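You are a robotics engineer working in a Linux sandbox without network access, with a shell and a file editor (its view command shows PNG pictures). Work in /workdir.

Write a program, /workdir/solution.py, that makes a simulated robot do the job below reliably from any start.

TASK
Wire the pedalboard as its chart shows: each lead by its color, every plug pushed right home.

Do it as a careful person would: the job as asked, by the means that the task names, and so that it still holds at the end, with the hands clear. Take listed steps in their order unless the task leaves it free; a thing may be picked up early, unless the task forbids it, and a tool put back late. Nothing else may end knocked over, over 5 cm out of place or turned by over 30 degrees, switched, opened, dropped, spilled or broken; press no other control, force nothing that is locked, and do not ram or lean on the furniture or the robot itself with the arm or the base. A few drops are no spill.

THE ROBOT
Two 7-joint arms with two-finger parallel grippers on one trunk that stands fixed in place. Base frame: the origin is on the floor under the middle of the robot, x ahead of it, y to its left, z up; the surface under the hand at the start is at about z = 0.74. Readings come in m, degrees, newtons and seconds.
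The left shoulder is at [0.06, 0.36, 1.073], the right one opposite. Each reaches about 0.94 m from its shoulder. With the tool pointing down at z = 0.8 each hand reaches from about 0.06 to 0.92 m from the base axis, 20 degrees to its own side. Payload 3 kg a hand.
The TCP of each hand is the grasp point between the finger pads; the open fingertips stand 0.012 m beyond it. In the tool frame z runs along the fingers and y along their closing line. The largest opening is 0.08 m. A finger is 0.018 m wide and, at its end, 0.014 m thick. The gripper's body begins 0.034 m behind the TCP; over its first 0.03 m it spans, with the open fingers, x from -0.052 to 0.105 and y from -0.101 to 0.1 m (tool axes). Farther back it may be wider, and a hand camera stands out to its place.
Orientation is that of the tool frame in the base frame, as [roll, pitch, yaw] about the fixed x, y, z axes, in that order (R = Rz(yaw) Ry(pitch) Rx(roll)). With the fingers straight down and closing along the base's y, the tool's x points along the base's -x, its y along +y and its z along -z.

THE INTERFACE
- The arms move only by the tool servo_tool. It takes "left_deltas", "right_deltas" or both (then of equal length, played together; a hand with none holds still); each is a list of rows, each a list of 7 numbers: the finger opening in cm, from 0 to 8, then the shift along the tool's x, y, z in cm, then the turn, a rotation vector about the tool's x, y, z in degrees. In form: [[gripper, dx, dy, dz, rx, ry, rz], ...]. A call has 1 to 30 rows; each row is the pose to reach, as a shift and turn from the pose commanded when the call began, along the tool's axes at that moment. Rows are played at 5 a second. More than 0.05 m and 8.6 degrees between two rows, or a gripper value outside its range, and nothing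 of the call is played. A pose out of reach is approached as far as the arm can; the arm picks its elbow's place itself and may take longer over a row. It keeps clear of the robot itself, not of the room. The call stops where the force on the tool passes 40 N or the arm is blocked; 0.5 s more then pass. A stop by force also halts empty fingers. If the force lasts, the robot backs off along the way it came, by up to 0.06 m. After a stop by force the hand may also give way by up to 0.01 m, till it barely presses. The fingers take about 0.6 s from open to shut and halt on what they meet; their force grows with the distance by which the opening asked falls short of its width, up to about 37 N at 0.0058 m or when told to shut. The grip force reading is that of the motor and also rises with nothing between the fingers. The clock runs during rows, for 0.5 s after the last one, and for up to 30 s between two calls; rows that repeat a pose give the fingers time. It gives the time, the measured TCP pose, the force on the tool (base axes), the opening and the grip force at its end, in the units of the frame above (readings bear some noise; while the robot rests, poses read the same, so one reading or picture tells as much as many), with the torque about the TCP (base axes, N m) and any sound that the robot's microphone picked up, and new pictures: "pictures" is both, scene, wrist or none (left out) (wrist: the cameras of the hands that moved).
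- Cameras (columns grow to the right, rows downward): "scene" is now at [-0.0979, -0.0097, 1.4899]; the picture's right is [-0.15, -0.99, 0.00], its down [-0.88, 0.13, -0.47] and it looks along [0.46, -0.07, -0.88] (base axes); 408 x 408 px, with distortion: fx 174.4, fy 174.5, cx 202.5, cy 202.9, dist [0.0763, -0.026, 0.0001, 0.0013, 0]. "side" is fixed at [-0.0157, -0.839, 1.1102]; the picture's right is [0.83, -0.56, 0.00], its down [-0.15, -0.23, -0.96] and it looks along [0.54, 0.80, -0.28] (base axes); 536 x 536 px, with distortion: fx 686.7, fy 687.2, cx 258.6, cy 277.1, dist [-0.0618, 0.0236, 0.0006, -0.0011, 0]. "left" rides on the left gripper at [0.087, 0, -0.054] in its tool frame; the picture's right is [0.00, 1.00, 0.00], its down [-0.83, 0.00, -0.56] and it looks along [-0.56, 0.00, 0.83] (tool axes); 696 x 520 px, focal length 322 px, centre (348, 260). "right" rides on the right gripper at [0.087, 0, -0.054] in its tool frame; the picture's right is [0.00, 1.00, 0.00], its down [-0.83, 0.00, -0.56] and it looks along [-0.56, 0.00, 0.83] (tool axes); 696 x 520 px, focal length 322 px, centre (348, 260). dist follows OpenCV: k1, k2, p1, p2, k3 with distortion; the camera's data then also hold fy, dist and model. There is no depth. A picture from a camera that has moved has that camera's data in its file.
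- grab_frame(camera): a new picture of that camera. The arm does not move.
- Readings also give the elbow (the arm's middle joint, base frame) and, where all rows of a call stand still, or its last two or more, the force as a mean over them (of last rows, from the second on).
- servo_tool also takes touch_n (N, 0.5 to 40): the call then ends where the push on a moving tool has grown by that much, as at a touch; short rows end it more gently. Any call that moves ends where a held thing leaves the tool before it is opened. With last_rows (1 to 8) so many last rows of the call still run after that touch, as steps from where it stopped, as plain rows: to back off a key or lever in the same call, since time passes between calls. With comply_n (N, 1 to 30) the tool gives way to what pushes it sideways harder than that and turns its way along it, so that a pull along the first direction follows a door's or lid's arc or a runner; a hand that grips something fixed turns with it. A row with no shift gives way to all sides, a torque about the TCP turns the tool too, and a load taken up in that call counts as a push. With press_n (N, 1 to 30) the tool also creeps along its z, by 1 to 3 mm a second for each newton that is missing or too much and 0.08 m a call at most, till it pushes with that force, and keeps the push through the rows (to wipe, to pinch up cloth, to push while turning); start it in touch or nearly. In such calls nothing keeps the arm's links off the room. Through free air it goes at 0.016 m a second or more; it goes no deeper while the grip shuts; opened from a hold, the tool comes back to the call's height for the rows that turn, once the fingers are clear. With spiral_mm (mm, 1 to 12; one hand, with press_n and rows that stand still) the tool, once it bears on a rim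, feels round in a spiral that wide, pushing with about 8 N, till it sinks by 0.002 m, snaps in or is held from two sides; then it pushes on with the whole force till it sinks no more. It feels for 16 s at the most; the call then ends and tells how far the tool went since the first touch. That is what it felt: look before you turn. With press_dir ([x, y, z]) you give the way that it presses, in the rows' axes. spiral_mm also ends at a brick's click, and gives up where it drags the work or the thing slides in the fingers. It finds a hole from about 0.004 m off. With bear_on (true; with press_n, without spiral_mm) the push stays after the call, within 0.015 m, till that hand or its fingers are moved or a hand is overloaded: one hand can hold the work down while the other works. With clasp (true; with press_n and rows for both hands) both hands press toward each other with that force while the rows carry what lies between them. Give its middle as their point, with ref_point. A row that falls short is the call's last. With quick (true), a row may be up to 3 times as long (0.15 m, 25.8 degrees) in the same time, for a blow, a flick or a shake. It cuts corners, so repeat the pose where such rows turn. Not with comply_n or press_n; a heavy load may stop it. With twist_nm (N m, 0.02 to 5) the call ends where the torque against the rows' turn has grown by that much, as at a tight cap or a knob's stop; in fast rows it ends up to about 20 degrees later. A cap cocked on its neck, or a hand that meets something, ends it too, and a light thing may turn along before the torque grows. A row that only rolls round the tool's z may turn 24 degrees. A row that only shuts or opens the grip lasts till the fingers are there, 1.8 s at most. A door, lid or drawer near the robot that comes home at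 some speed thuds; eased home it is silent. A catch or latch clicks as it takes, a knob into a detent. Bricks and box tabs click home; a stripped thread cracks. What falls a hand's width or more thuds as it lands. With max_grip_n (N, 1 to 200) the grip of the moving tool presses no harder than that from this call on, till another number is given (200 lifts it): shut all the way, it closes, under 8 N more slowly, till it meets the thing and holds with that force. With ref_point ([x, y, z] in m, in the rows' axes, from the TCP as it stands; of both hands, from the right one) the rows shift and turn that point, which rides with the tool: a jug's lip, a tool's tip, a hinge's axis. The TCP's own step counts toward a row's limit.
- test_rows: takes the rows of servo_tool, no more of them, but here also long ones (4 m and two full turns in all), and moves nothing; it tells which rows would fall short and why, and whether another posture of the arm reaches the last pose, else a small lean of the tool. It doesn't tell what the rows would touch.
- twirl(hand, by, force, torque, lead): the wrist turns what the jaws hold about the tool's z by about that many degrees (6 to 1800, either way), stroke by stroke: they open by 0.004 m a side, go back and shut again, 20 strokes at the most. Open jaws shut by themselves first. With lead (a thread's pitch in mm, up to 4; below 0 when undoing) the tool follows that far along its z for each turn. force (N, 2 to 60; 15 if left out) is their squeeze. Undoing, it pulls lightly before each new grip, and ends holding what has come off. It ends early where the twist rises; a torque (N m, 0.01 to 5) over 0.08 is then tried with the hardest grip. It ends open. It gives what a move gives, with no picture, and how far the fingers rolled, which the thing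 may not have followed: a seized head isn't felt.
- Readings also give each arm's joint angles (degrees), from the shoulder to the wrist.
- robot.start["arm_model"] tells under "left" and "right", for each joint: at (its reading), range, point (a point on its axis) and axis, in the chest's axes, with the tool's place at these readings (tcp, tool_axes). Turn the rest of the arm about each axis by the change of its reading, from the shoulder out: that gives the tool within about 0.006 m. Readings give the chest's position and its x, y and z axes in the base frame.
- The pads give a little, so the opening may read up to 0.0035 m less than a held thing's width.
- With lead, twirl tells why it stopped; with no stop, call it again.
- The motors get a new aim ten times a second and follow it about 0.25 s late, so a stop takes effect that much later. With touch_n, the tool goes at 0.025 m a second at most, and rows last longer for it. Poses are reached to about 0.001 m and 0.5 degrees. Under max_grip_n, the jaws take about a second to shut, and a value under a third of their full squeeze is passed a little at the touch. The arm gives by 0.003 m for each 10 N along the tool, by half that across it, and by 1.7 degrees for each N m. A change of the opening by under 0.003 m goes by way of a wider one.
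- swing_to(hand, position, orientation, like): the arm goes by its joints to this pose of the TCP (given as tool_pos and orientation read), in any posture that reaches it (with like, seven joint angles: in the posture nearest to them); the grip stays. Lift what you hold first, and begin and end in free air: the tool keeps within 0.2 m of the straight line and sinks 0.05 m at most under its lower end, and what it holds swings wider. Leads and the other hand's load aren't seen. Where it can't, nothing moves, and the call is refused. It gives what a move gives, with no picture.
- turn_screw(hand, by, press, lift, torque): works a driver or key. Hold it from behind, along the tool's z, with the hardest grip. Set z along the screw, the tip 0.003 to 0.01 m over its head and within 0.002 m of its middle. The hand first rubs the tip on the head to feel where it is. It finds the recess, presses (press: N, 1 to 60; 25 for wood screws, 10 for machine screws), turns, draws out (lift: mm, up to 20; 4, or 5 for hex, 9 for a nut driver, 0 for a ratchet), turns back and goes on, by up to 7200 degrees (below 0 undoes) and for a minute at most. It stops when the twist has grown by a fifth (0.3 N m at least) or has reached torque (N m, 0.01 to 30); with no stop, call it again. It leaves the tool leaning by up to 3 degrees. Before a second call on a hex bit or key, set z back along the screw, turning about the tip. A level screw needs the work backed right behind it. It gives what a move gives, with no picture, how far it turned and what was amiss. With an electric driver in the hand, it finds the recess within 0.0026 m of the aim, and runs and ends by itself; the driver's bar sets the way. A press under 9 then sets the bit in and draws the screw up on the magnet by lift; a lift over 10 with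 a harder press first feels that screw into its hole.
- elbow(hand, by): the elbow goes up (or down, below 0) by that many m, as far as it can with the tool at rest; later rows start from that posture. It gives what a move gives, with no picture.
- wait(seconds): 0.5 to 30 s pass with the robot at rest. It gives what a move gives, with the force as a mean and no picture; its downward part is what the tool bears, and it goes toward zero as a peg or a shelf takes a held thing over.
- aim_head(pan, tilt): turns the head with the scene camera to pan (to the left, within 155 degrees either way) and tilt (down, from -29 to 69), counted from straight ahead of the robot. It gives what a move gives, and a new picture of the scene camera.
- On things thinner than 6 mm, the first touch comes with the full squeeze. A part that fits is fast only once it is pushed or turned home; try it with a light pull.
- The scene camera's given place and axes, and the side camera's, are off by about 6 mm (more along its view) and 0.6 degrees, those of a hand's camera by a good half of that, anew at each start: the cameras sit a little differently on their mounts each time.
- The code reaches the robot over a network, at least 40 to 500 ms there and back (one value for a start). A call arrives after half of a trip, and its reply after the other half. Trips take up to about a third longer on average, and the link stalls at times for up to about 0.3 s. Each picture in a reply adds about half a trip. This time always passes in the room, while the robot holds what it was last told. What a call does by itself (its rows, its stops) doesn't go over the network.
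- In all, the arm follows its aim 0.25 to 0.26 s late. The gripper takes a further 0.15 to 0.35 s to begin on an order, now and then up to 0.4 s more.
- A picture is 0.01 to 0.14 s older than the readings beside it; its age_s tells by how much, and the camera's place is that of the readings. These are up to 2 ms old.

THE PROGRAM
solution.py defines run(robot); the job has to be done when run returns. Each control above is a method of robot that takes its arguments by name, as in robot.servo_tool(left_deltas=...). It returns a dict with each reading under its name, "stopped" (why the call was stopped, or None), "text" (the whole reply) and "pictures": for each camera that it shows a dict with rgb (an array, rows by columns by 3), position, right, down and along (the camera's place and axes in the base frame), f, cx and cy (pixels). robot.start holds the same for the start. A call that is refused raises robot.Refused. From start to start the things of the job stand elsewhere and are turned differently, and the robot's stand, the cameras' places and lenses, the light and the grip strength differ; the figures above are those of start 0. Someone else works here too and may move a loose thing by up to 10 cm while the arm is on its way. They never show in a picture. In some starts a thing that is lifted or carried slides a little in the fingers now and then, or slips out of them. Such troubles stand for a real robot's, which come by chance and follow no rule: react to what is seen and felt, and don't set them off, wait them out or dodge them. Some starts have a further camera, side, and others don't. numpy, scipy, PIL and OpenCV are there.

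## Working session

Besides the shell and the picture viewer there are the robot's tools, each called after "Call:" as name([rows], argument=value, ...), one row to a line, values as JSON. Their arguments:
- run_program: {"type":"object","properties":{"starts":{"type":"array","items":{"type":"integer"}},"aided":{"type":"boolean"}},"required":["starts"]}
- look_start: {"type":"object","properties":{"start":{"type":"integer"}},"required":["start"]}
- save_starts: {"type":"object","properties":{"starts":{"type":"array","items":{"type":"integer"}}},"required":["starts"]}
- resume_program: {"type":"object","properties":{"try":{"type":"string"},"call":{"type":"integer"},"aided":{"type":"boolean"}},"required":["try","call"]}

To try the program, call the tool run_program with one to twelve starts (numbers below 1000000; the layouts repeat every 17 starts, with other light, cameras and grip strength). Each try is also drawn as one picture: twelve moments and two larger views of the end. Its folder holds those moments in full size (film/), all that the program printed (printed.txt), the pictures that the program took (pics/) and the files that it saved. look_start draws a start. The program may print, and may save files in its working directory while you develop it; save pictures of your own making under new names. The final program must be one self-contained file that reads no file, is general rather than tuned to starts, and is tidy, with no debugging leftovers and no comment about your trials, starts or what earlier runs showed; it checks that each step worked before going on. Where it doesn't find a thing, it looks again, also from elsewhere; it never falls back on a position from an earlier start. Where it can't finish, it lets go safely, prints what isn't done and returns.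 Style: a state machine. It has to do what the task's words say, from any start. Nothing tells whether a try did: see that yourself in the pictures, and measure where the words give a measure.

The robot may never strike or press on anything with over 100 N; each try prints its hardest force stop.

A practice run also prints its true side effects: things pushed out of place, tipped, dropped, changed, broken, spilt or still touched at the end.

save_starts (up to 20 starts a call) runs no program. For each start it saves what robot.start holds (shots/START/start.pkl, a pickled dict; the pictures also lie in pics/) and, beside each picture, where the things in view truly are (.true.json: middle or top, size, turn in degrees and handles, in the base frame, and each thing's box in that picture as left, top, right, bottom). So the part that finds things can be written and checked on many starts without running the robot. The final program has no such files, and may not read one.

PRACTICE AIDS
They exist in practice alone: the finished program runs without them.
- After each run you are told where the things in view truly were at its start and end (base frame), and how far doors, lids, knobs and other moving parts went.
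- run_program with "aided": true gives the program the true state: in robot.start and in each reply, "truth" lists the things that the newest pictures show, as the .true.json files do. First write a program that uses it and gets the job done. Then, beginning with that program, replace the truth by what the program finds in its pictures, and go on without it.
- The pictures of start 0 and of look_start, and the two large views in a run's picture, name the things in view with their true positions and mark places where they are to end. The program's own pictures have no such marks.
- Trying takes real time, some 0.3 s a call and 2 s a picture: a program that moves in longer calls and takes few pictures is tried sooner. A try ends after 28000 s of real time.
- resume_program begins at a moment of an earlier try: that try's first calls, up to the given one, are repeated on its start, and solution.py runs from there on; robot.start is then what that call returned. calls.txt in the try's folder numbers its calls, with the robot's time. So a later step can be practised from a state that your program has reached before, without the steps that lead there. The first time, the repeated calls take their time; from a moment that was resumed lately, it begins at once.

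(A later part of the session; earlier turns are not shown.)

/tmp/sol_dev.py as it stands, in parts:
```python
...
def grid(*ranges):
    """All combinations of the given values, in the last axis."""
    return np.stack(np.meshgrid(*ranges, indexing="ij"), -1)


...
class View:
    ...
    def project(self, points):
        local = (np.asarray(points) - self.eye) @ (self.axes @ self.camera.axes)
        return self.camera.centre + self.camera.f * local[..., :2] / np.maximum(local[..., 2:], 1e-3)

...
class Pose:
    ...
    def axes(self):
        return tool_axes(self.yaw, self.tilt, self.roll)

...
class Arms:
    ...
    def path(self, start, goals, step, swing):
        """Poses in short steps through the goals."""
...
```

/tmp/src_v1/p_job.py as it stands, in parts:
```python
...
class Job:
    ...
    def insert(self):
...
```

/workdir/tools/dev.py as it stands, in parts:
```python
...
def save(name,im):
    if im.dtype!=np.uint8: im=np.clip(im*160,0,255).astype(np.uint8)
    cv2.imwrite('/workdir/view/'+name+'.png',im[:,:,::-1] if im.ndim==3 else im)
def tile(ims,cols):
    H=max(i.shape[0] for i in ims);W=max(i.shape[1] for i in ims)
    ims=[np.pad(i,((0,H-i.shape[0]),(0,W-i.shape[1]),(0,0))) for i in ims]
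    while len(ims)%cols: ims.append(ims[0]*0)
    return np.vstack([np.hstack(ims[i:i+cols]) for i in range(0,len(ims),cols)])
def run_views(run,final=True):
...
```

```bash
cd /workdir && cat src/n_grasps.py src/z_tail.py tools/dev.py tools/plan.py tools/brief.py tools/maps.py tools/show.py
```

```text
# ---------------------------------------------------------------- choosing a grasp

FINGER_TIP = 0.012
FINGER_HALF_WIDTH = 0.009
FINGER_THICKNESS = 0.014
SKEWS = (0, -12, 12, -24, 24, -34, 34, -43, 43, -51, 51, -58, 58, -64, 64)
TILTS = (4.0, 14.0, 24.0)


@functools.lru_cache
def hand_points(opening):
    """Points on the underside of the hand and its camera, in the tool frame."""
    inner, outer = opening / 2, opening / 2 + FINGER_THICKNESS
    parts = [grid([-0.009, 0.009], [-outer, -inner, inner, outer], [FINGER_TIP, -0.008]),
             grid([-0.009, 0.009], [-outer - 0.014, outer + 0.014], [-0.026]),
             grid([-0.015, 0.015], np.linspace(-0.088, 0.088, 19), [-0.034]),
             grid([-0.022, 0.022], np.linspace(-0.102, 0.102, 21), [-0.048, -0.065]),
             grid([-0.052, -0.03], [-0.02, 0.0, 0.02], [-0.04, -0.06]),
             grid([0.092], [-0.016, 0.0, 0.016], [-0.046]),
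             grid([0.114], [-0.016, 0.0, 0.016], [-0.062])]
    return np.vstack([part.reshape(-1, 3) for part in parts])


def clearance(board, plugged, pose, opening):
    """The least distance from the hand to the pedals, their knobs and the plugs in their jacks."""
    boxes = [(-0.006, 0.15, -0.285, 0.285, -0.016), (0.0, 0.13, -0.275, 0.275, PEDAL_TOP),
             (0.014, 0.13, 0.07, 0.275, KNOB_TOP), (0.014, 0.13, -0.275, -0.07, KNOB_TOP)]
    for index in plugged:
        _, y, shape = JACKS[index]
        boxes.append((-shape.body - shape.cone, 0.0, y - shape.radius, y + shape.radius, shape.radius))
    x0, x1, y0, y1, top = np.array(boxes).T
    x, y, z = board.to_board(pose.position + hand_points(round(opening, 3)) @ pose.axes.T).T[..., None]
    gaps = np.stack([np.maximum(x0 - x, x - x1), np.maximum(y0 - y, y - y1), z - top])
    return float((np.linalg.norm(np.maximum(gaps, 0.0), axis=0) + np.minimum(gaps.max(0), 0.0)).min())


@dataclass(frozen=True)
class Grasp:
    """Where the fingers go down: round a plug's "body", its "cable" or a "seated" plug, or shut, to "rake".

    They meet the lead at `point`, so far `behind` the plug's middle; `skew` is the angle by
    which the lead runs to their left there.
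    """
    kind: str
    plug: Plug
    point: np.ndarray
    pose: Pose
    opening: float
    behind: float = 0.0
    skew: float = 0.0
    cost: float = 0.0

    def turned(self, angle):
        return replace(self, plug=replace(self.plug, yaw=self.plug.yaw + angle), pose=replace(self.pose, yaw=self.pose.yaw + angle))


def grasp_pose(board, point, yaw, tilt, above=0.0008):
    """The pose that has this point well on the pads, with the fingertips at least so far above the table."""
    pose = Pose(point, yaw, tilt)
    fingers = pose.axes[:, 2]
    table_z = board.origin[2] - JACK_HEIGHT + 0.0007
    lowest = table_z + above + FINGER_TIP * abs(fingers[2]) + FINGER_HALF_WIDTH * abs(pose.axes[2, 0])
    return pose.at(point - max(0.004, (lowest - point[2]) / abs(fingers[2])) * fingers)


def straddle(shape, behind, skew):
    """The least opening that lets the fingers down beside a lead which lies skew between them."""
    half = shape.body / 2
    spots = np.arange(-behind - 0.06, half + shape.pin, 0.001)
    radii = np.select([spots > half, spots > -half, spots > -half - shape.cone],
                      [shape.pin_radius, shape.radius, shape.cone_radius], shape.cable_radius + 0.001)
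    outline = np.column_stack([np.tile(spots + behind, 2), np.r_[radii, -radii]]) @ turn("z", skew)[:2, :2].T
    return 2 * np.abs(outline[np.abs(outline[:, 0]) < FINGER_HALF_WIDTH + 0.0015, 1]).max()


class Grasps:
    """The ways to get hold of one plug, each with a cost for what may go wrong."""

    def __init__(self, plug, table):
        self.plug, self.table = plug, table
        self.obstacles = table.obstacles(plug)

    def in_the_way(self, point, yaw, opening):
        """How surely each layer of obstacles lies between the open fingers, and how surely beneath them."""
        sides = np.arange(0.00075, opening / 2 + FINGER_THICKNESS + 0.001, 0.0015)
        spots = grid(np.r_[-sides, sides], np.arange(-0.0105, 0.011, 0.0015), [0.0])[:, :, 0]
        areas = self.table.at(self.obstacles, point + spots[..., [1, 0, 2]] @ turn("z", yaw).T).sum(1)
        inner = np.abs(spots[:, 0, 0]) < opening / 2 - 0.0005
        return ramp(areas[inner].sum(0), 2.0, 9.0), ramp(areas[~inner].sum(0), 2.0, 9.0)

    def fit(self, grasp, lean=0.0, above=0.0008):
        """The grasp at the least tilt that keeps the hand off the board; nothing if there is none."""
        board, plugged = self.table.board, self.table.plugged
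        fits = []
        for tilt in TILTS:
            pose = grasp_pose(board, grasp.point, grasp.pose.yaw, np.clip(tilt + lean, -15.0, TILTS[-1]), above if tilt == TILTS[0] else 0.0008)
            room = clearance(board, plugged, pose, grasp.opening)
            if room >= 0.003:
                extra = (0.03 if above < 0.001 else 0.1) * (tilt - TILTS[0]) + 100 * max(0.0, 0.009 - room)
                fits.append(replace(grasp, pose=pose, cost=float(grasp.cost + extra)))
            if room > 0.009:
                break
        return sorted(fits, key=lambda fit: fit.cost)[:1]

    def of_body(self):
        plug, shape = self.plug, self.plug.shape
        if not plug.score:
            return []
        top = grid(np.linspace(-0.002, 0.002, 3), np.arange(-shape.body / 2 - 0.006, shape.body / 2, 0.001), [0.0])[:, :, 0]
        covered = self.table.at(self.obstacles, plug.centre + top[..., [1, 0, 2]] @ turn("z", plug.yaw).T)[..., 1].sum()
        options = []
        for skew, shift, spare in itertools.product(SKEWS, (0.0, -0.004, 0.004), (0.007, 0.004, 0.0025)):
            behind = 0.002 + shift - 0.004 * (skew / 60) ** 2
            cost = abs(skew) / 25 + 60 * abs(shift) + 0.005 / spare - 0.7 + 5.0 * ramp(covered, 3.0, 7.0)
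            opening = straddle(shape, behind, skew) + 2 * spare
            if opening > 0.08 or (options and cost > min(grasp.cost for grasp in options) + 3.5):
                continue
            point, yaw = plug.along(-behind), plug.yaw - skew
            between, beneath = self.in_the_way(point, yaw, opening)
            if max(between[0], beneath[0]) == 0:
                lying = max(between[1], beneath[1])
                cost += (1.5 if shape is AUDIO else 2.5) * lying + 6.0 * between[2] + 2.5 * beneath[2]
                grasp = Grasp("body", plug, point, Pose(point, yaw), opening, behind, skew, cost)
                options += self.fit(grasp, plug.pitch * np.cos(np.radians(skew)), 0.0037 if lying > 0.5 else 0.0008)
        return options

    def on_cable(self, cable):
        """For spots of the cable that lie low: how far behind the plug's middle, the point, and the way to the plug."""
        plug, board = self.plug, self.table.board
        jacks = [board.jack(index) for index, colour in self.table.plugged.items() if colour == plug.colour]
        for index in range(3, min(len(cable) - 2, 29), 2):
            yaw = plug.yaw + wrap(bearing(cable[index - 2] - cable[index + 2]) - plug.yaw)
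            if all(np.linalg.norm((cable[index] - jack)[:2]) > 0.14 for jack in jacks):
                yield plug.shape.body / 2 + plug.shape.cone + index * TRACE_STEP, cable[index], yaw

    def of_cable(self, cable):
        plug, options = self.plug, []
        for (behind, point, yaw), skew, spare in itertools.product(self.on_cable(cable), (0, -30, 30, -51, 51), (0.006, 0.0035)):
            opening = straddle(plug.shape, behind, skew) + 2 * spare
            between, beneath = self.in_the_way(point, yaw - skew, opening)
            if opening <= 0.08 and max(*between[:2], *beneath[:2]) < 0.3:
                cost = 3.5 + 12 * behind + abs(skew) / 25 + 0.004 / spare + 6.0 * between[2] + 2.5 * beneath[2]
                options += self.fit(Grasp("cable", plug, point, Pose(point, yaw - skew), opening, behind, skew, cost))
        return options

    def rakes(self, cable):
        board, options = self.table.board, []
        for behind, point, yaw in itertools.islice(self.on_cable(cable), 5):
            x, y, z = board.to_board(point)
            if x > -0.075 and abs(np.sin(np.radians(yaw - board.yaw))) > 0.7:
                start, ahead = board.to_base([min(x + 0.014, -0.016), y, z]), yaw + wrap(board.yaw - yaw)
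                pose = grasp_pose(board, start, ahead, TILTS[-1])
                _, beneath = self.in_the_way(start, ahead, 0.0)
                if beneath[0] == 0 and clearance(board, self.table.plugged, pose, 0.0) > 0.003:
                    cost = 4.0 + 12 * behind + 2.0 * beneath[1] + 4.0 * beneath[2]
                    options.append(Grasp("rake", self.plug, point, pose, 0.0, behind, 0.0, cost))
        return options


import pickle as _pickle, sys as _sys
np.set_printoptions(precision=1, suppress=True, linewidth=200)
_LOG = []
_JOB = [None]
_view = Arms.view
def _logged(self, hand):
    v = _view(self, hand)
    f = _sys._getframe(1)
    while f.f_code.co_name.startswith('<') or f.f_code.co_name in ('shades', 'look_with_both'): f = f.f_back
    j = _JOB[0]; extra = {}
    if j:
        e = j.errand
        extra = dict(board=None if j.board is None else (*j.board.origin, j.board.yaw), plugged=dict(j.plugged), wiring=j.wiring)
        if e: extra.update(colour=e.plug.colour, plug=(*e.plug.centre, e.plug.yaw, e.plug.pitch), jack=e.jack, hold=None if e.hold is None else tuple(e.hold), grasp=(e.grasp.kind, *e.grasp.pose.values, e.grasp.opening))
    _LOG.append(dict(hand=hand, sum=int(v.rgb.sum()), tcp=v.tcp, axes=v.axes, opening=v.opening, tag=f.f_code.co_name, time=self.reading.get('time'),
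        given=(v.camera.given_place, v.camera.given_axes), error=v.camera.error, white=v.camera.white, extra=extra))
    _pickle.dump(_LOG, open('views.pkl', 'wb'))
    return v
Arms.view = _logged
_init = Job.__init__
def _new_init(self, robot):
    _init(self, robot); _JOB[0] = self; _pickle.dump(robot.start['arm_model'], open('model.pkl', 'wb'))
Job.__init__ = _new_init
def dev(*a):
    with open('log.txt', 'a') as f: print(*a, file=f)
def plug_text(board, p):
    c = board.to_board(p.centre) * 1000
    return '(d%.0f y%.0f h%.0f yaw%.0f p%.0f s%.2f)' % (-c[0], c[1], 1000 * (p.centre[2] - TABLE_Z), p.yaw - board.yaw, p.pitch, p.score)
def grasp_text(g):
    return '[%s skew%.0f tilt%.0f open%.0f behind%.0f z%.0f cost%.1f]' % (g.kind, g.skew, g.pose.tilt, 1000 * g.opening, 1000 * g.behind, 1000 * (g.pose.position[2] - TABLE_Z), g.cost)
_move_both = Arms.move_both
def _logged_move(self, goals, **kw):
    ok = _move_both(self, goals, **kw)
    st = self.reading['stopped']
    if not ok and not (st and ('as much as was asked' in st or 'spiral_mm' in kw)):
        dev('   !! move failed in', _sys._getframe(1).f_code.co_name, _sys._getframe(2).f_code.co_name, st,
            {h: (self.pose(h).values - g[-1].values) * [1000, 1000, 1000, 1, 1, 1] for h, g in goals.items()}, {h: np.round(self.reading[h + '_joint angles']) for h in goals})
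    return ok
Arms.move_both = _logged_move
def _resume(robot, run, upto=None):
    """dev: a Job with the calibration of an earlier try"""
    L = _STATE
    robot.start['pictures'] = robot.start.get('pictures') or {}
    for h in HANDS:
        if h not in robot.start['pictures']: robot.start['pictures'][h] = robot.grab_frame(camera=h)['pictures'][h]
    robot.start.setdefault('arm_model', L['arm_model'])
    j = Job(robot)
    for h in HANDS:
        c = j.arms.cameras[h]; c.given_place, c.given_axes = map(np.array, L[h]['given']); c.white = np.array(L[h]['white'], np.float32); c.correct(np.array(L[h]['error']))
    j.board = Board(*L['board']); j.jack_z = {h: j.board.origin[2] for h in HANDS}; j.wiring = L['wiring']; j.plugged = L['plugged']
    return j
import sys,glob,pickle,json,time
import numpy as np
src=''.join(open(f).read() for f in sorted(glob.glob('/workdir/src/[a-y]_*.py')))
tail=open('/workdir/src/z_tail.py').read(); src+='\nnp.set_printoptions(precision=1, suppress=True, linewidth=200)\nQUIET=[False]\ndef dev(*a):\n    if not QUIET[0]: print(*a)\n'+tail[tail.index('def plug_text'):tail.index('_move_both = ')]
open('/tmp/sol_dev.py','w').write(src); sys.path.insert(0,'/tmp')
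from sol_dev import *
def old_views(path):
    L=pickle.load(open(path,'rb')); cams={}; V=[]
    for c in L:
        h=c['hand']
        if h not in cams: cams[h]=Camera(c,*c['tcp'])
        v=View(cams[h],c['rgb'],*c['tcp'],c['width']); v.hand=h; V.append(v)
    return cams,V
def save(name,im):
    if im.dtype!=np.uint8: im=np.clip(im*160,0,255).astype(np.uint8)
    cv2.imwrite('/workdir/view/'+name+'.png',im[:,:,::-1] if im.ndim==3 else im)
def tile(ims,cols):
    H=max(i.shape[0] for i in ims);W=max(i.shape[1] for i in ims)
    ims=[np.pad(i,((0,H-i.shape[0]),(0,W-i.shape[1]),(0,0))) for i in ims]
    while len(ims)%cols: ims.append(ims[0]*0)
    return np.vstack([np.hstack(ims[i:i+cols]) for i in range(0,len(ims),cols)])
def run_views(run,final=True):
    run=sorted(glob.glob(f'/workdir/runs/{run}*'))[0]
    L=pickle.load(open(run+'/views.pkl','rb')); files={}
    for f in glob.glob(run+'/pics/*.png'):
        if f.endswith(('left.png','right.png')):
            im=np.ascontiguousarray(cv2.imread(f)[:,:,::-1]); files[int(im.sum())]=(f,im)
    cams={};V=[]
    for c in L:
        h=c['hand']
        if h not in cams:
            k=Camera.__new__(Camera); k.f=322.4; k.centre=np.array([347.5,259.5]); k.given_place,k.given_axes=c['given']; k.white=c['white']; k.correct(c['error']); cams[h]=k
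        if final: cams[h].white=c['white']; cams[h].correct(c['error'])
    for c in L:
        f,im=files[c['sum']]
        v=View(cams[c['hand']],im,c['tcp'],c['axes'],c['opening']); v.hand=c['hand']; v.tag=c['tag']; v.file=f; v.time=c['time']; v.extra=c.get('extra',{}); V.append(v)
    return cams,V
def draw_plug(im,v,p,col=(0,255,255),k=1):
    a,b=v.project(np.array([p.root,p.tip]))*k
    cv2.line(im,tuple(map(int,a)),tuple(map(int,b)),col,1); cv2.circle(im,tuple(map(int,b)),3,col,1)
def held_pose(v,held):
    a,d,p=held; c=v.tcp+v.axes@[-a,0,d]; ax=v.axes@np.array([-np.cos(np.radians(p)),0,-np.sin(np.radians(p))]); return c,ax
def zoom(v,shape,c,ax,k=5,half=(34,60),gain=None,col=(0,255,255)):
    u=v.project(c+ax*0.002); x0,y0=int(u[0])-half[0],int(u[1])-half[1]-8
    im=np.pad(v.rgb,((200,200),(200,200),(0,0)))[y0+200:y0+2*half[1]+200,x0+200:x0+2*half[0]+200].astype(np.float32)/v.camera.white
    im=np.clip(255*(im/1.2)**.7,0,255).astype(np.uint8)
    im=cv2.resize(im,None,fx=k,fy=k,interpolation=cv2.INTER_CUBIC)
    n=unit(np.cross(ax,UP)); m=np.cross(ax,n); t=np.linspace(0,2*np.pi,24)[:,None]; h=shape.body/2
    for s,r in ((h,shape.radius),(-h,shape.radius),(-h,shape.cone_radius),(-h-shape.cone,shape.cable_radius),(h+shape.pin,shape.pin_radius)):
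        for p in (v.project(c+s*ax+r*(np.cos(t)*n+np.sin(t)*m))-[x0,y0]+.5)*k: cv2.circle(im,(int(p[0]),int(p[1])),1,col,-1)
    return np.ascontiguousarray(im[::-1,::-1])
"""plan.py RUN t [t ...]: plans offline from the survey at that time and draws the maps"""
import sys; sys.path.insert(0,'/workdir/tools')
from dev import *
from maps import ortho
def load(run,t):
    cams,V=run_views(run); S=[v for v in V if v.tag=='survey']; t=min(S,key=lambda v:abs(v.time-t)).time
    views=[v for v in S if v.time==t]; ex=views[0].extra; board=Board(*ex['board'])
    model=pickle.load(open(sorted(glob.glob(f'/workdir/runs/{run}*'))[0]+'/model.pkl','rb'))
    chains={h:Chain(model[h],np.array([0,0,1.0731]),np.eye(3)) for h in HANDS}
    return views,ex,board,chains
def draw(table,views,errand=None,step=0.0014):
    im=np.ascontiguousarray(ortho(views,table.board,step))
    P=lambda p:(lambda q:(int((0.38-q[1])/step),int((0.03-q[0])/step)))(table.board.to_board(p))
    pts=table.board.to_base(grid(np.arange(0.03,-0.30,-step),np.arange(0.38,-0.40,-step),[0.])[:,:,0])
    m=table.at(table.margin,pts); im[np.abs(m)<0.001]=(255,0,255)
    if table.raised:
        r=table.at(np.max(list(table.raised.values()),0),pts)>0.5; im[r]=im[r]//2+np.uint8([120,120,0])
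    for p in itertools.chain(*table.plugs.values()):
        cv2.line(im,P(p.root),P(p.tip),(0,255,255),1)
        for q in table.cable_of(p)[::2]: cv2.circle(im,P(q),0,(0,0,0),-1)
    if errand:
        g=errand.grasp
        for s in (-1,1):
            c=[g.pose.position+turn('z',g.pose.yaw)@[x,s*(g.opening/2+y),0] for x,y in((-.009,0),(.009,0),(.009,.014),(-.009,.014))]
            cv2.polylines(im,[np.array([P(q) for q in c])],True,(255,0,0),1)
    return im
if __name__=='__main__':
    ims=[]
    for a in sys.argv[1:]:
        run,t=a.split(':'); views,ex,board,chains=load(run,float(t)); t0=time.time()
        QUIET[0]=len(sys.argv)>3
        table=Table([Shades(v,board,ex['plugged']) for v in views]); t1=time.time()
        pl=Planner(table,ex['wiring'],chains,[]); t2=time.time(); e=pl.next_errand(); t3=time.time(); QUIET[0]=False
        print(a,'%.1f %.1f %.1f'%(t1-t0,t2-t1,t3-t2),e and (e.hand,e.plug.colour,e.jack,e.direct,plug_text(board,e.plug),grasp_text(e.grasp)))
        if e:
            e.hold=np.array([e.grasp.behind,0,0.007,-4]); e.origin=e.grasp.pose
            if e.direct: pl.way(e,e.grasp.pose.at_height(CARRY_Z),at_jack(board,e.jack,0.06).at_height(CARRY_Z),True)
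            else: pl.resting_place(e,e.grasp.pose)
        im=draw(table,views,e); cv2.putText(im,a,(4,im.shape[0]-6),0,0.5,(255,255,0),2); ims.append(im)
    save('a',tile(ims,min(3,len(ims))))
"""brief.py RUNGLOB : one line per errand"""
import sys,glob,re
for d in sorted(glob.glob(f'/workdir/runs/{sys.argv[1]}*')):
    print('#####',d.split('/')[-1]); line=''; t=0; full=len(sys.argv)>2
    for l in open(d+'/log.txt'):
        l=re.sub(r'\s+',' ',l.strip()).replace('[ ','[').replace(' ]',']')
        m=re.match(r'== (\w+) t=(\d+)',l)
        if m:
            t=m[2]
            if m[1]=='survey' and line: print(line); line=''
            if m[1] in('rake','lay_down','put_back','failed','give_up_jack','find_board') and t!='0': line+=' '+m[1].upper()
            continue
        if l.startswith('>>'): line+=f' {t}:'+l[2:].replace('left','L').replace('right','R').replace(' True','').replace('False','INDIRECT')
        elif l.startswith('!!'): line+=' '+l[:150]
        elif l.startswith('seats'):
            v=eval(l[6:]); bad={k:x for k,x in v.items() if x is None or abs(x)>1.5}
            if bad: line+=' seats'+str(bad)
        elif l.startswith('jacks'):
            s=re.findall(r'\] ([\d.]+) \[(.*?)\] (\S+)$',l)[0]
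            if max(abs(float(x)) for x in s[1].split())>1.5 or float(s[0])>0.8: line+=' '+l
        elif l.startswith('fit'): line+=' fit'+(l[l.index('['):] if '[' in l else l[3:])
        elif l.startswith('down'):
            if 'True' in l or full: line+=' '+l
        elif l.startswith('shut'): line+=' '+l[:l.index('[')].strip()
        elif l.startswith('lifted'):
            if 'False' in l or float(l.split()[4])>0.1 or float(l.split()[2])<0.6: line+=' '+l
        elif l.startswith('risen'):
            if 'False' in l or float(l.split()[3])>0.1: line+=' '+l
        elif l.startswith('conveyed'):
            if 'False' in l: line+=' '+l
        elif l.startswith('hold'):
            v=l[6:l.index(']')].split(); line+=' h(%s %s %s)%s'%(v[0],v[2],v[3],l.split()[-1][1:])
        elif l.startswith('push'):
            if full: line+=' '+l
            elif l.split()[1]!='8.0': line+=' P%.0f/%.0f%s'%(float(l.split()[2][1:]),-float(l.split()[5][1:]),'*' if 'snap' in l else '')
        elif l.startswith(('spiral','place','cable')) or (full and l.startswith('via')): line+=' '+l
    print(line,'end',t)
"""maps.py RUN [t0-t1] [cols] [mm per px]: top-down maps of the surveys of a run"""
import sys; sys.path.insert(0,'/workdir/tools')
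from dev import *
def ortho(views,b,step=0.0014):
    pts=b.to_base(grid(np.arange(0.03,-0.30,-step),np.arange(0.38,-0.40,-step),[0.008-JACK_HEIGHT])[:,:,0])
    out=np.zeros(pts.shape,np.float32); best=np.full(pts.shape[:2],9.0)
    for v in views:
        im,ok=v.sample(pts,cv2.GaussianBlur(v.image,(0,0),0.5)); d=np.linalg.norm(pts-v.eye,axis=-1)+5*(~ok); m=d<best; out[m]=im[m]; best[m]=d[m]
    return np.clip(255*(out/1.45)**.85,0,255).astype(np.uint8)
def maps(run,t0=0,t1=1e9,step=0.0014):
    cams,V=run_views(run); G={}
    for v in V:
        if v.tag in('survey','finish','look_over','check') and t0<=v.time<=t1: G.setdefault(round(v.time),[]).append(v)
    ims=[]
    for t,g in G.items():
        im=ortho(g,Board(*g[0].extra['board']),step); cv2.putText(im,'%s %d'%(run.split('start')[-1],t),(4,im.shape[0]-6),0,0.5,(255,255,0),2); ims.append(im)
    return ims
if __name__=='__main__':
    t0,t1=map(float,sys.argv[2].split('-')) if len(sys.argv)>2 else (0,1e9)
    ims=[i for r in sys.argv[1].split(',') for i in maps(r,t0,t1,float(sys.argv[4])/1000 if len(sys.argv)>4 else 0.002)]
    save('a',tile(ims,int(sys.argv[3]) if len(sys.argv)>3 else 4))
"""show.py RUN t0 t1 [cols scale] : montage of logged views in a time window (turned so that the board is up)"""
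import sys; sys.path.insert(0,'/workdir/tools')
from dev import *
run=sys.argv[1]; cams,V=run_views(run)
sel=sys.argv[2]
if '-' in sel:
    t0,t1=map(float,sel.split('-')); S=[v for v in V if t0<=v.time<=t1]
else:
    S=[min(V,key=lambda v:abs(v.time-float(t[:-1] if t[-1] in 'lr' else t))+(1e3 if t[-1] in 'lr' and v.hand[0]!=t[-1] else 0)) for t in sel.split(',')]
cols=int(sys.argv[3]) if len(sys.argv)>3 else 3; k=float(sys.argv[4]) if len(sys.argv)>4 else 0.6
ims=[]
for v in S:
    im=np.clip(255*(v.image/1.4)**.8,0,255).astype(np.uint8)[::-1,::-1]
    im=cv2.resize(im,None,fx=k,fy=k,interpolation=cv2.INTER_AREA)
    cv2.putText(im,'%s %s %.0f'%(v.hand[0],v.tag,v.time),(4,14),0,0.5,(255,255,0),1)
    ims.append(im)
save('a',tile(ims,cols)); print([(v.hand[0],v.tag,round(v.time)) for v in S])
```

```bash
cd /workdir && ls runs | tail -30; ls shots; python3 tools/maps.py 015*start0,015*start1,015*start2,015*start3,015*start4,015*start5,015*start8,015*start9,015*start10,015*start11 0-75 3 1.6 2>&1 | tail -3
```

```text
008_start0
008_start16
008_start7
009_start0
009_start11
009_start4
009_start7
010_start4
011_start0
011_start10
011_start11
011_start3
011_start4
011_start7
012_start11
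013_start11
014_start0
014_start11
014_start3
014_start7
015_start0
015_start1
015_start10
015_start11
015_start2
015_start3
015_start4
015_start5
015_start7
015_start8
0
1
10
11
12
13
14
15
16
2
3
4
5
6
7
8
9
    run=sorted(glob.glob(f'/workdir/runs/{run}*'))[0]
        ~~~~~~~~~~~~~~~~~~~~~~~~~~~~~~~~~~~~~~~~~~^^^
IndexError: list index out of range
```

```bash
cd /workdir && python3 tools/maps.py 015_start0,015_start1,015_start2,015_start3,015_start4,015_start5,015_start7,015_start8,015_start10,015_start11 0-85 3 1.6 2>&1 | tail -3
```

```text
(no output)
```

View /workdir/view/a.png

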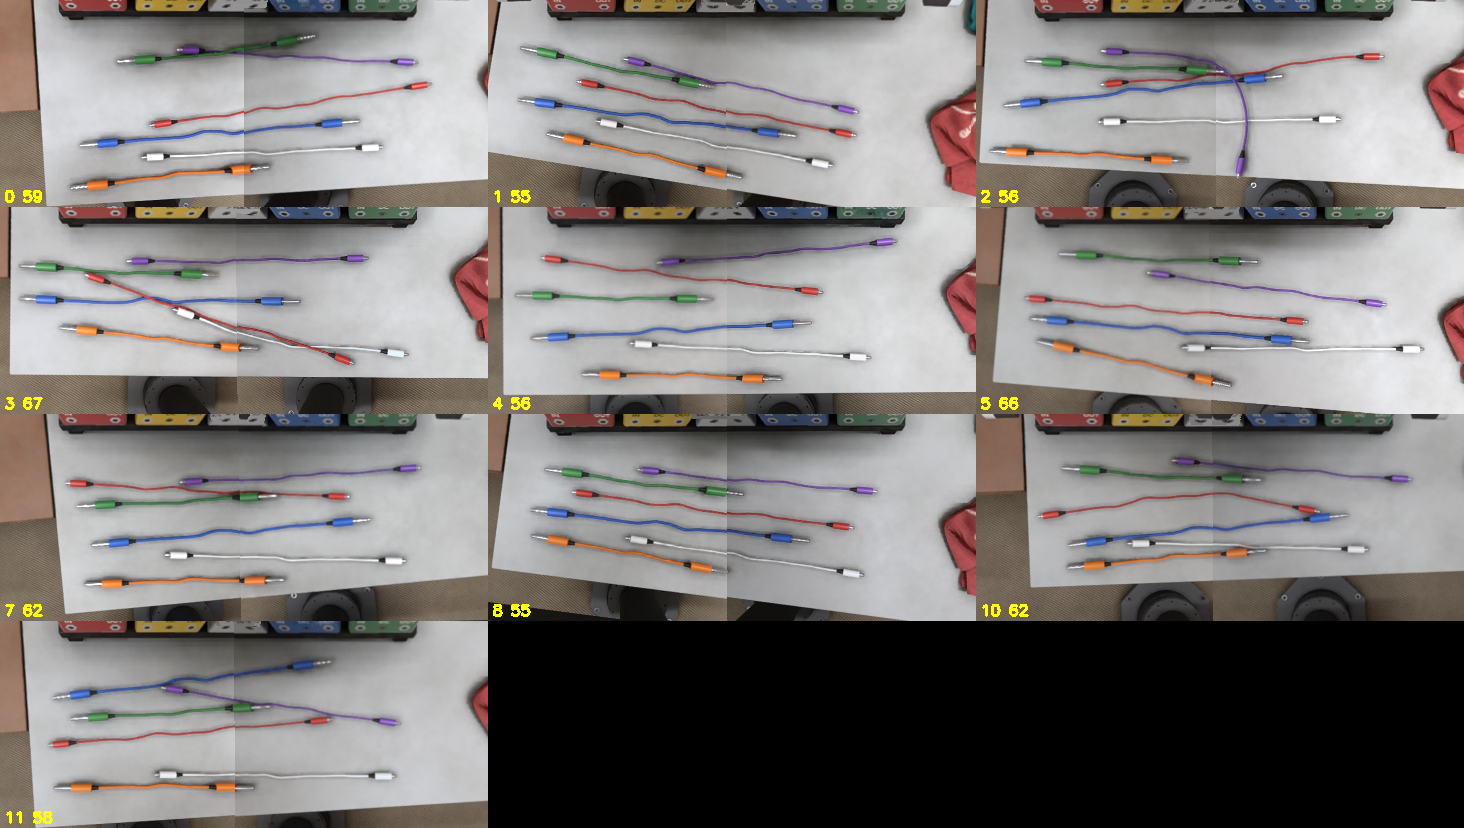

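```bash
cd /workdir && cat /tmp/tl.py; cat src/b_board.py | sed -n 1,125p
```

```text
import re,glob
for run in sorted(glob.glob('runs/01[45]_*')):
    txt=open(run+'/log.txt').read().split('== approach')
    for i,b in enumerate(txt[:-1]):
        m=re.search(r'>> (\w+) (\w+) (\d+) True (\(d\S+ y\S+) h\S+ (yaw\S+)',b); v=re.search(r'via (\[.*?\]) tail (\[.*?\]) (-?\d+) (\S+)',b)
        if m and v and 'snap' in b:
            for n in txt[i+1:i+3]:
                k=re.search(r'>> (\w+) %s (\d+) (\w+) (\(d\S+ y\S+) h\S+ (yaw\S+)'%m[2],n)
                if k and 'seated' not in n[:200]: print(run[5:].replace('start',''),m[2],m[3],m[4],m[5],'via',v[1],'pred',v[2],v[3],v[4],'got',k[4],k[5],k[3]); break

# ---------------------------------------------------------------- finding the board

def locate_pedals(views):
    """The board's rough pose from the row of coloured pedal tops, or None."""
    step = 0.005
    xs, ys = np.arange(0.25, 1.05, step), np.arange(-0.7, 0.7, step)
    points = grid(xs, ys, [TABLE_Z + JACK_HEIGHT + PEDAL_TOP])[:, :, 0]
    samples = [view.sample(points) for view in views]
    seen = np.maximum(sum(shown.astype(np.float32) for _, shown in samples), 1)
    maps = {}
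    for colour, _ in PEDALS:
        share = sum(colour_share(image, colour) * shown for image, shown in samples) / seen
        maps[colour] = 2.0 * cv2.blur(share, (27, 19)) - 1.5 * cv2.blur(share, (39, 31))
    best = (0.0, None)
    for yaw in np.arange(-40.0, 40.1, 1.0):
        score = 0.0
        for colour, y in PEDALS:
            shift = turn("z", yaw) @ [0.05, y, 0.0] / step
            score = score + ndimage.shift(maps[colour], -shift[:2], order=1)
        i, j = np.unravel_index(score.argmax(), score.shape)
        if score[i, j] > best[0]:
            best = (score[i, j], Board(xs[i], ys[j], TABLE_Z + JACK_HEIGHT, yaw))
    return best[1] if best[0] > 1.6 else None


def jack_pattern(shape, step):
    """A jack as it looks from the front: a dark hole in a light nut, or in a dark one."""
    half = int(round((0.006 if shape is AUDIO else 0.0072) / step))
    a, b = np.mgrid[-half:half + 1, -half:half + 1] * step
    radius = np.hypot(a, b)
    if shape is AUDIO:
        pattern = ramp(radius, 0.0031, 0.0041)
    else:
        pattern = 0.45 * ramp(radius, 0.0025, 0.0033) + 0.55 * ramp(radius, 0.0043, 0.0053)
    return pattern.astype(np.float32)


def jack_response(view, board, shape, ys, zs):
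    """How much each spot of the pedals' face looks like a jack of this shape."""
    step = abs(ys[1] - ys[0])
    pattern = jack_pattern(shape, step)
    half = len(pattern) // 2
    pad = lambda v: np.linspace(v[0] - half * step, v[-1] + half * step, len(v) + 2 * half)
    image, shown = view.sample(board.to_base(grid([0.0], pad(ys), pad(zs))[0]))
    light = image.mean(-1) if shape is AUDIO else image.max(-1)
    response = cv2.matchTemplate(light, pattern, cv2.TM_CCOEFF_NORMED)
    whole = cv2.erode(shown.astype(np.uint8), np.ones(pattern.shape, np.uint8))
    return response * whole[half:-half, half:-half]


def match_row(view, board):
    """Shifts and turns a rough board pose until its row of jacks lies on those in the picture."""
    step = 0.0008
    ys, zs = np.arange(-0.32, 0.32, step), np.arange(-0.08, 0.06, step)
    maps = {}
    for shape in (AUDIO, DC):
        response = ramp(jack_response(view, board, shape, ys, zs), 0.5, 0.85)
        maps[shape] = cv2.GaussianBlur(cv2.dilate(response, np.ones((3, 3))), (0, 0), 1.2)
    moves = grid(np.arange(-0.05, 0.0501, 0.002), np.arange(-0.026, 0.0261, 0.0013), np.arange(-6, 6.1, 0.25))
    moves = moves.reshape(len(moves), -1, 3)
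    eye = board.to_board(view.eye)
    score = 0.0
    for _, y, shape in JACKS:
        yaw = np.radians(moves[..., 2])
        x, y = moves[..., 0] - y * np.sin(yaw), moves[..., 1] + y * np.cos(yaw)
        along = eye[0] / (eye[0] - x)
        rows = (eye[1] + along * (y - eye[1]) - ys[0]) / step
        columns = (eye[2] * (1 - along) - zs[0]) / step
        score = score + lookup(maps[shape], np.stack([columns, rows], -1))
    x, y, yaw = moves[np.unravel_index(score.argmax(), score.shape)]
    return Board(*board.to_base([x, y, 0.0]), board.yaw + yaw), float(score.max())


def spot_jacks(view, board, reach, skip=()):
    """The jacks that show within `reach` of where they should be, as (index, pixel)."""
    step = 0.00025
    offsets = np.arange(-reach, reach + step / 2, step)
    found = []
    for index, (_, y, shape) in enumerate(JACKS):
        sight = board.jack(index) - view.eye
        if index in skip or np.linalg.norm(sight) > 0.36 or unit(sight) @ board.axes[:, 0] < 0.4:
            continue
        response = jack_response(view, board, shape, y + offsets, offsets)
        i, j = np.unravel_index(response.argmax(), response.shape)
        if response[i, j] < 0.75 or not (0 < i < len(offsets) - 1 and 0 < j < len(offsets) - 1):
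            continue
        across, down = response[i - 1:i + 2, j], response[i, j - 1:j + 2]
        if min(across.min(), down.min()) > 0:
            spot = [0.0, y + offsets[i] + step * vertex(across), offsets[j] + step * vertex(down)]
            found.append((index, view.project(board.to_base(spot))))
    return found


def vertex(three):
    """Where a parabola through three values peaks, from the middle one."""
    bend = three[0] - 2 * three[1] + three[2]
    return float(np.clip(0.5 * (three[0] - three[2]) / bend, -1, 1)) if bend < 0 else 0.0


def adjust(sightings, board, camera=None):
    """Fits the board's pose, and the camera's mounting if one is given, to sighted jacks.

    Returns the board and the median miss in pixels.
    """
    sightings = [(view, [i for i, _ in found], np.array([p for _, p in found])) for view, found in sightings if found]
    start = np.r_[board.origin, np.radians(board.yaw)]
    spread = np.array([0.02, 0.02, 0.004, 0.05] if camera else [0.004, 0.004, 0.0003, 0.006])
    if camera:
        start, spread = np.r_[start, np.zeros(6)], np.r_[spread, [0.004] * 3, [0.008] * 3]

    def misses(x):
        values = start + x * spread
        if camera:
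            camera.correct(values[4:])
        trial = Board(*values[:3], np.degrees(values[3]))
        return trial, np.vstack([view.project(trial.jack(index)) - pixels for view, index, pixels in sightings])

    fit = least_squares(lambda x: np.r_[misses(x)[1].ravel() / 0.3, x], np.zeros(len(start)), loss="soft_l1")
    board, miss = misses(fit.x)
    return board, float(np.median(np.linalg.norm(miss, axis=1)))
```

```bash
cd /workdir && cat > /tmp/thin.py <<'EOF'
import sys; sys.path.insert(0,'/workdir/tools')
from dev import *
ims=[]
for d in sorted(glob.glob('/workdir/runs/015*')):
    run=d.split('/')[-1]
    cams,V=run_views(run)
    for v in V:
        if v.tag=='lift' and 0.0005<v.opening<0.0075:
            u=v.project(v.tcp+v.axes@[0.009,0,0.005]).astype(int)
            im=np.clip(255*(v.image/1.3)**.7,0,255).astype(np.uint8)[u[1]-70:u[1]+70,u[0]-60:u[0]+60]
            im=cv2.resize(im,None,fx=1.5,fy=1.5,interpolation=cv2.INTER_CUBIC)
            for p in grid([0.0095],[-0.005,0.005],[-0.007,0.012]).reshape(-1,3):
                q=(v.project(v.tcp+v.axes@p)-u+[60,70])*1.5; cv2.circle(im,(int(q[0]),int(q[1])),1,(0,255,255),-1)
            im=np.ascontiguousarray(im[::-1,::-1])
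            cv2.putText(im,'%s %d %s %.1f'%(run[9:],v.time,v.extra['colour'][:3],1000*v.opening),(2,12),0,0.42,(255,255,0),1); ims.append(im)
print(len(ims)); save('a',tile(ims,8))
EOF
python3 /tmp/thin.py
```

```text
17
```

View /workdir/view/a.png

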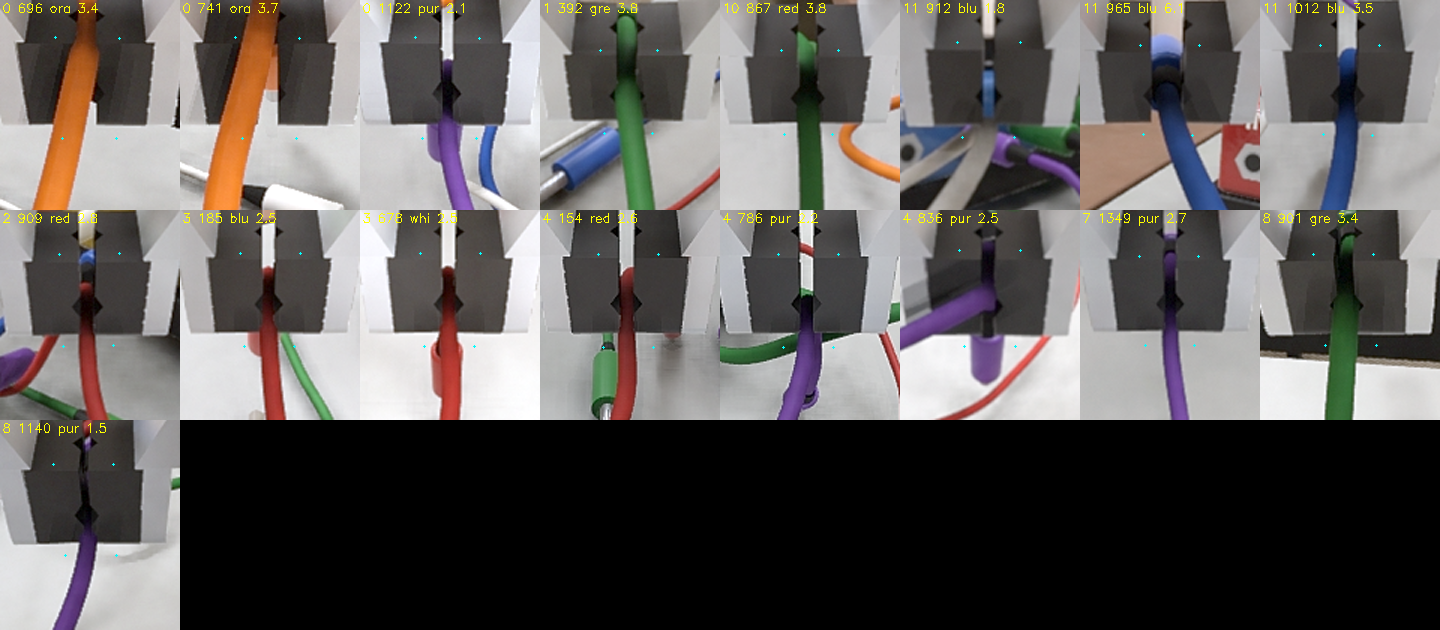

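```bash
cd /workdir && python3 /tmp/tl.py | sed 's/  */ /g' | sort -k2,3
```

```text
015_4 blue 4 (d177 y272 yaw94 via [-200. 280. 95.] pred [-165.8 -36. ] -80 0.49 got (d213 y-135 yaw-85 True
014_3 blue 8 (d121 y-59 yaw-92 via [-160. -120. 155.] pred [-137.5 170.1] 78 0.87 got (d117 y171 yaw67 True
015_0 blue 8 (d168 y-151 yaw-89 via [-121.2 -120.1 95. ] pred [-196.9 185.6] 96 0.93 got (d207 y170 yaw101 True
015_1 blue 8 (d188 y-71 yaw-98 via [-120. -80. 95.] pred [-142. 195.1] 88 0.95 got (d173 y178 yaw89 True
015_2 blue 8 (d94 y-64 yaw-85 via [-200. -40. 263.5] pred [-147.3 145.3] 68 0.79 got (d155 y156 yaw71 True
015_3 blue 8 (d120 y-59 yaw-90 via [-160. -120. 155.] pred [-137.6 170.2] 78 0.87 got (d114 y173 yaw67 True
015_5 blue 8 (d182 y-113 yaw-98 via [-120. -160. 95.] pred [-154.8 166.8] 88 0.87 got (d170 y170 yaw82 True
015_7 blue 8 (d142 y-169 yaw-85 via [-110.7 -127.1 95. ] pred [-174.5 173.2] 95 0.90 got (d178 y180 yaw91 True
015_8 blue 8 (d170 y-93 yaw-98 via [-160. -80. 95.] pred [-135.9 194.9] 84 0.94 got (d151 y181 yaw79 True
014_3 green 11 (d65 y307 yaw87 via [-120. -200. 126.] pred [-132. -130.] 76 0.50 got (d161 y-50 yaw124 True
015_0 green 11 (d111 y-126 yaw-53 via [ -96.6 -157.4 95. ] pred [-156.9 -52. ] 96 0.92 got (d153 y-41 yaw102 True
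015_1 green 11 (d114 y69 yaw-106 via [-120. -240. 153.] pred [-141.1 -109.5] 79 0.62 got (d167 y-54 yaw101 False
015_11 green 11 (d123 y223 yaw93 via [-200. 200. 153.] pred [-162.5 -52.6] 94 0.85 got (d149 y-51 yaw98 True
015_4 green 11 (d115 y65 yaw-90 via [-200. -120. 153.] pred [-190.5 -61.1] 99 0.96 got (d188 y-76 yaw120 True
015_7 green 11 (d115 y212 yaw92 via [-160. -120. 153.] pred [-161.8 -89.6] 47 0.72 got (d212 y-289 yaw-135 False
015_8 green 11 (d117 y249 yaw82 via [-200. -40. 153.] pred [-184.5 -58.1] 81 0.72 got (d242 y-190 yaw-182 False
015_0 orange 1 (d267 y224 yaw97 via [-120. 120. 153.] pred [-202.3 70.4] -118 0.90 got (d220 y110 yaw-138 False
015_1 orange 1 (d194 y244 yaw78 via [-120. 200. 95.] pred [-213.3 81.5] -121 0.94 got (d227 y118 yaw-148 True
015_10 orange 1 (d211 y192 yaw95 via [-200. 200. 95.] pred [-191.8 61.9] -99 0.96 got (d246 y193 yaw182 False
015_2 orange 1 (d211 y317 yaw85 via [-120. 280. 153.] pred [-202.6 164.4] -109 0.66 got (d245 y206 yaw-183 True
015_4 orange 1 (d244 y-43 yaw-90 via [-160. 240. 153.] pred [-225.8 202.6] -135 0.70 got (d220 y282 yaw140 False
015_5 orange 1 (d193 y242 yaw77 via [-120. 200. 95.] pred [-213. 79.7] -121 0.96 got (d227 y126 yaw-146 True
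015_8 orange 1 (d171 y270 yaw81 via [-125.2 230.1 95. ] pred [-204.6 71.8] -105 0.92 got (d217 y109 yaw-138 True
015_11 orange 2 (d236 y17 yaw-88 via [-120. 120. 153.] pred [-227. 216.2] 105 0.83 got (d225 y225 yaw146 True
015_3 orange 2 (d192 y14 yaw-92 via [-120. 80. 153.] pred [-169.4 207.2] 86 0.60 got (d212 y247 yaw137 True
015_7 orange 2 (d236 y-32 yaw-91 via [-120. 200. 153.] pred [-226.5 187.8] 130 0.76 got (d191 y271 yaw121 True
015_4 purple 5 (d122 y90 yaw92 via [-200. -280. 255.] pred [-132.6 -226.2] -29 0.72 got (d37 y-188 yaw-30 False
015_8 purple 5 (d166 y136 yaw72 via [-200. 120. 255.] pred [-182.5 -28.3] -62 0.46 got (d149 y-95 yaw-38 False
015_1 purple 9 (d145 y-192 yaw-102 via [-160. 280. 255.] pred [-134.3 145.7] 57 0.70 got (d81 y154 yaw61 True
015_10 purple 9 (d73 y-298 yaw-95 via [-200. 120. 210.] pred [-86.5 47. ] -4 0.58 got (d50 y90 yaw27 True
015_11 purple 9 (d131 y-244 yaw-100 via [-160. 280. 255.] pred [-148.2 144.4] 69 0.69 got (d97 y92 yaw8 True
015_5 purple 9 (d123 y-257 yaw-99 via [-200. 40. 255.] pred [-112.9 50.4] 32 0.62 got (d88 y54 yaw17 True
015_1 red 12 (d184 y-187 yaw-102 via [-160. -280. 95.] pred [-129.8 95.4] 78 0.92 got (d132 y101 yaw75 True
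015_10 red 12 (d123 y-150 yaw-92 via [-120. -120. 95.] pred [-131.6 110.1] 91 0.94 got (d136 y129 yaw85 True
015_11 red 12 (d128 y-132 yaw-82 via [ -93.2 -175.8 95. ] pred [-153.3 108.9] 95 0.96 got (d162 y115 yaw93 True
015_3 red 12 (d127 y-175 yaw-38 via [-160. -200. 95.] pred [-156.9 108.4] 89 0.96 got (d148 y128 yaw99 True
015_5 red 12 (d151 y-130 yaw-95 via [-160. -200. 95.] pred [-135.7 110. ] 88 0.96 got (d145 y115 yaw88 True
015_7 red 12 (d125 y-155 yaw-48 via [-200. -200. 314.5] pred [-189. -40.7] 66 0.61 got (d187 y-4 yaw51 True
015_8 red 12 (d149 y-184 yaw-96 via [-200. -240. 95.] pred [-123.6 110.4] 77 0.96 got (d129 y113 yaw81 True
015_0 red 6 (d151 y122 yaw74 via [-102.9 60.7 95. ] pred [-125.5 -268.6] -81 0.78 got (d129 y-276 yaw-83 True
015_0 white 3 (d205 y139 yaw89 via [-200. 160. 150.] pred [-202.8 -117. ] -82 0.91 got (d209 y-123 yaw-102 True
015_11 white 3 (d189 y90 yaw71 via [-200. 120. 95.] pred [-205.9 -122.6] -104 0.97 got (d217 y-125 yaw-113 True
015_2 white 3 (d163 y165 yaw92 via [-160. 160. 95.] pred [-163. -141.8] -89 0.96 got (d165 y-139 yaw-89 True
015_3 white 3 (d141 y88 yaw71 via [-120. 200. 95.] pred [-190. -98.2] -95 0.86 got (d192 y-104 yaw-91 True
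015_5 white 3 (d190 y32 yaw94 via [-200. 160. 150.] pred [-204.8 -120.2] -82 0.92 got (d214 y-117 yaw-110 True
015_7 white 3 (d198 y98 yaw91 via [-125.5 105.6 95. ] pred [-187. -132.] -104 0.97 got (d197 y-136 yaw-106 True
015_8 white 3 (d171 y135 yaw71 via [-160. 160. 95.] pred [-210.8 -119.8] -103 0.97 got (d218 y-125 yaw-112 True
015_10 white 7 (d187 y-224 yaw-96 via [-120.7 -128.8 95. ] pred [-177.6 104.6] 90 0.62 got (d176 y152 yaw64 True
```

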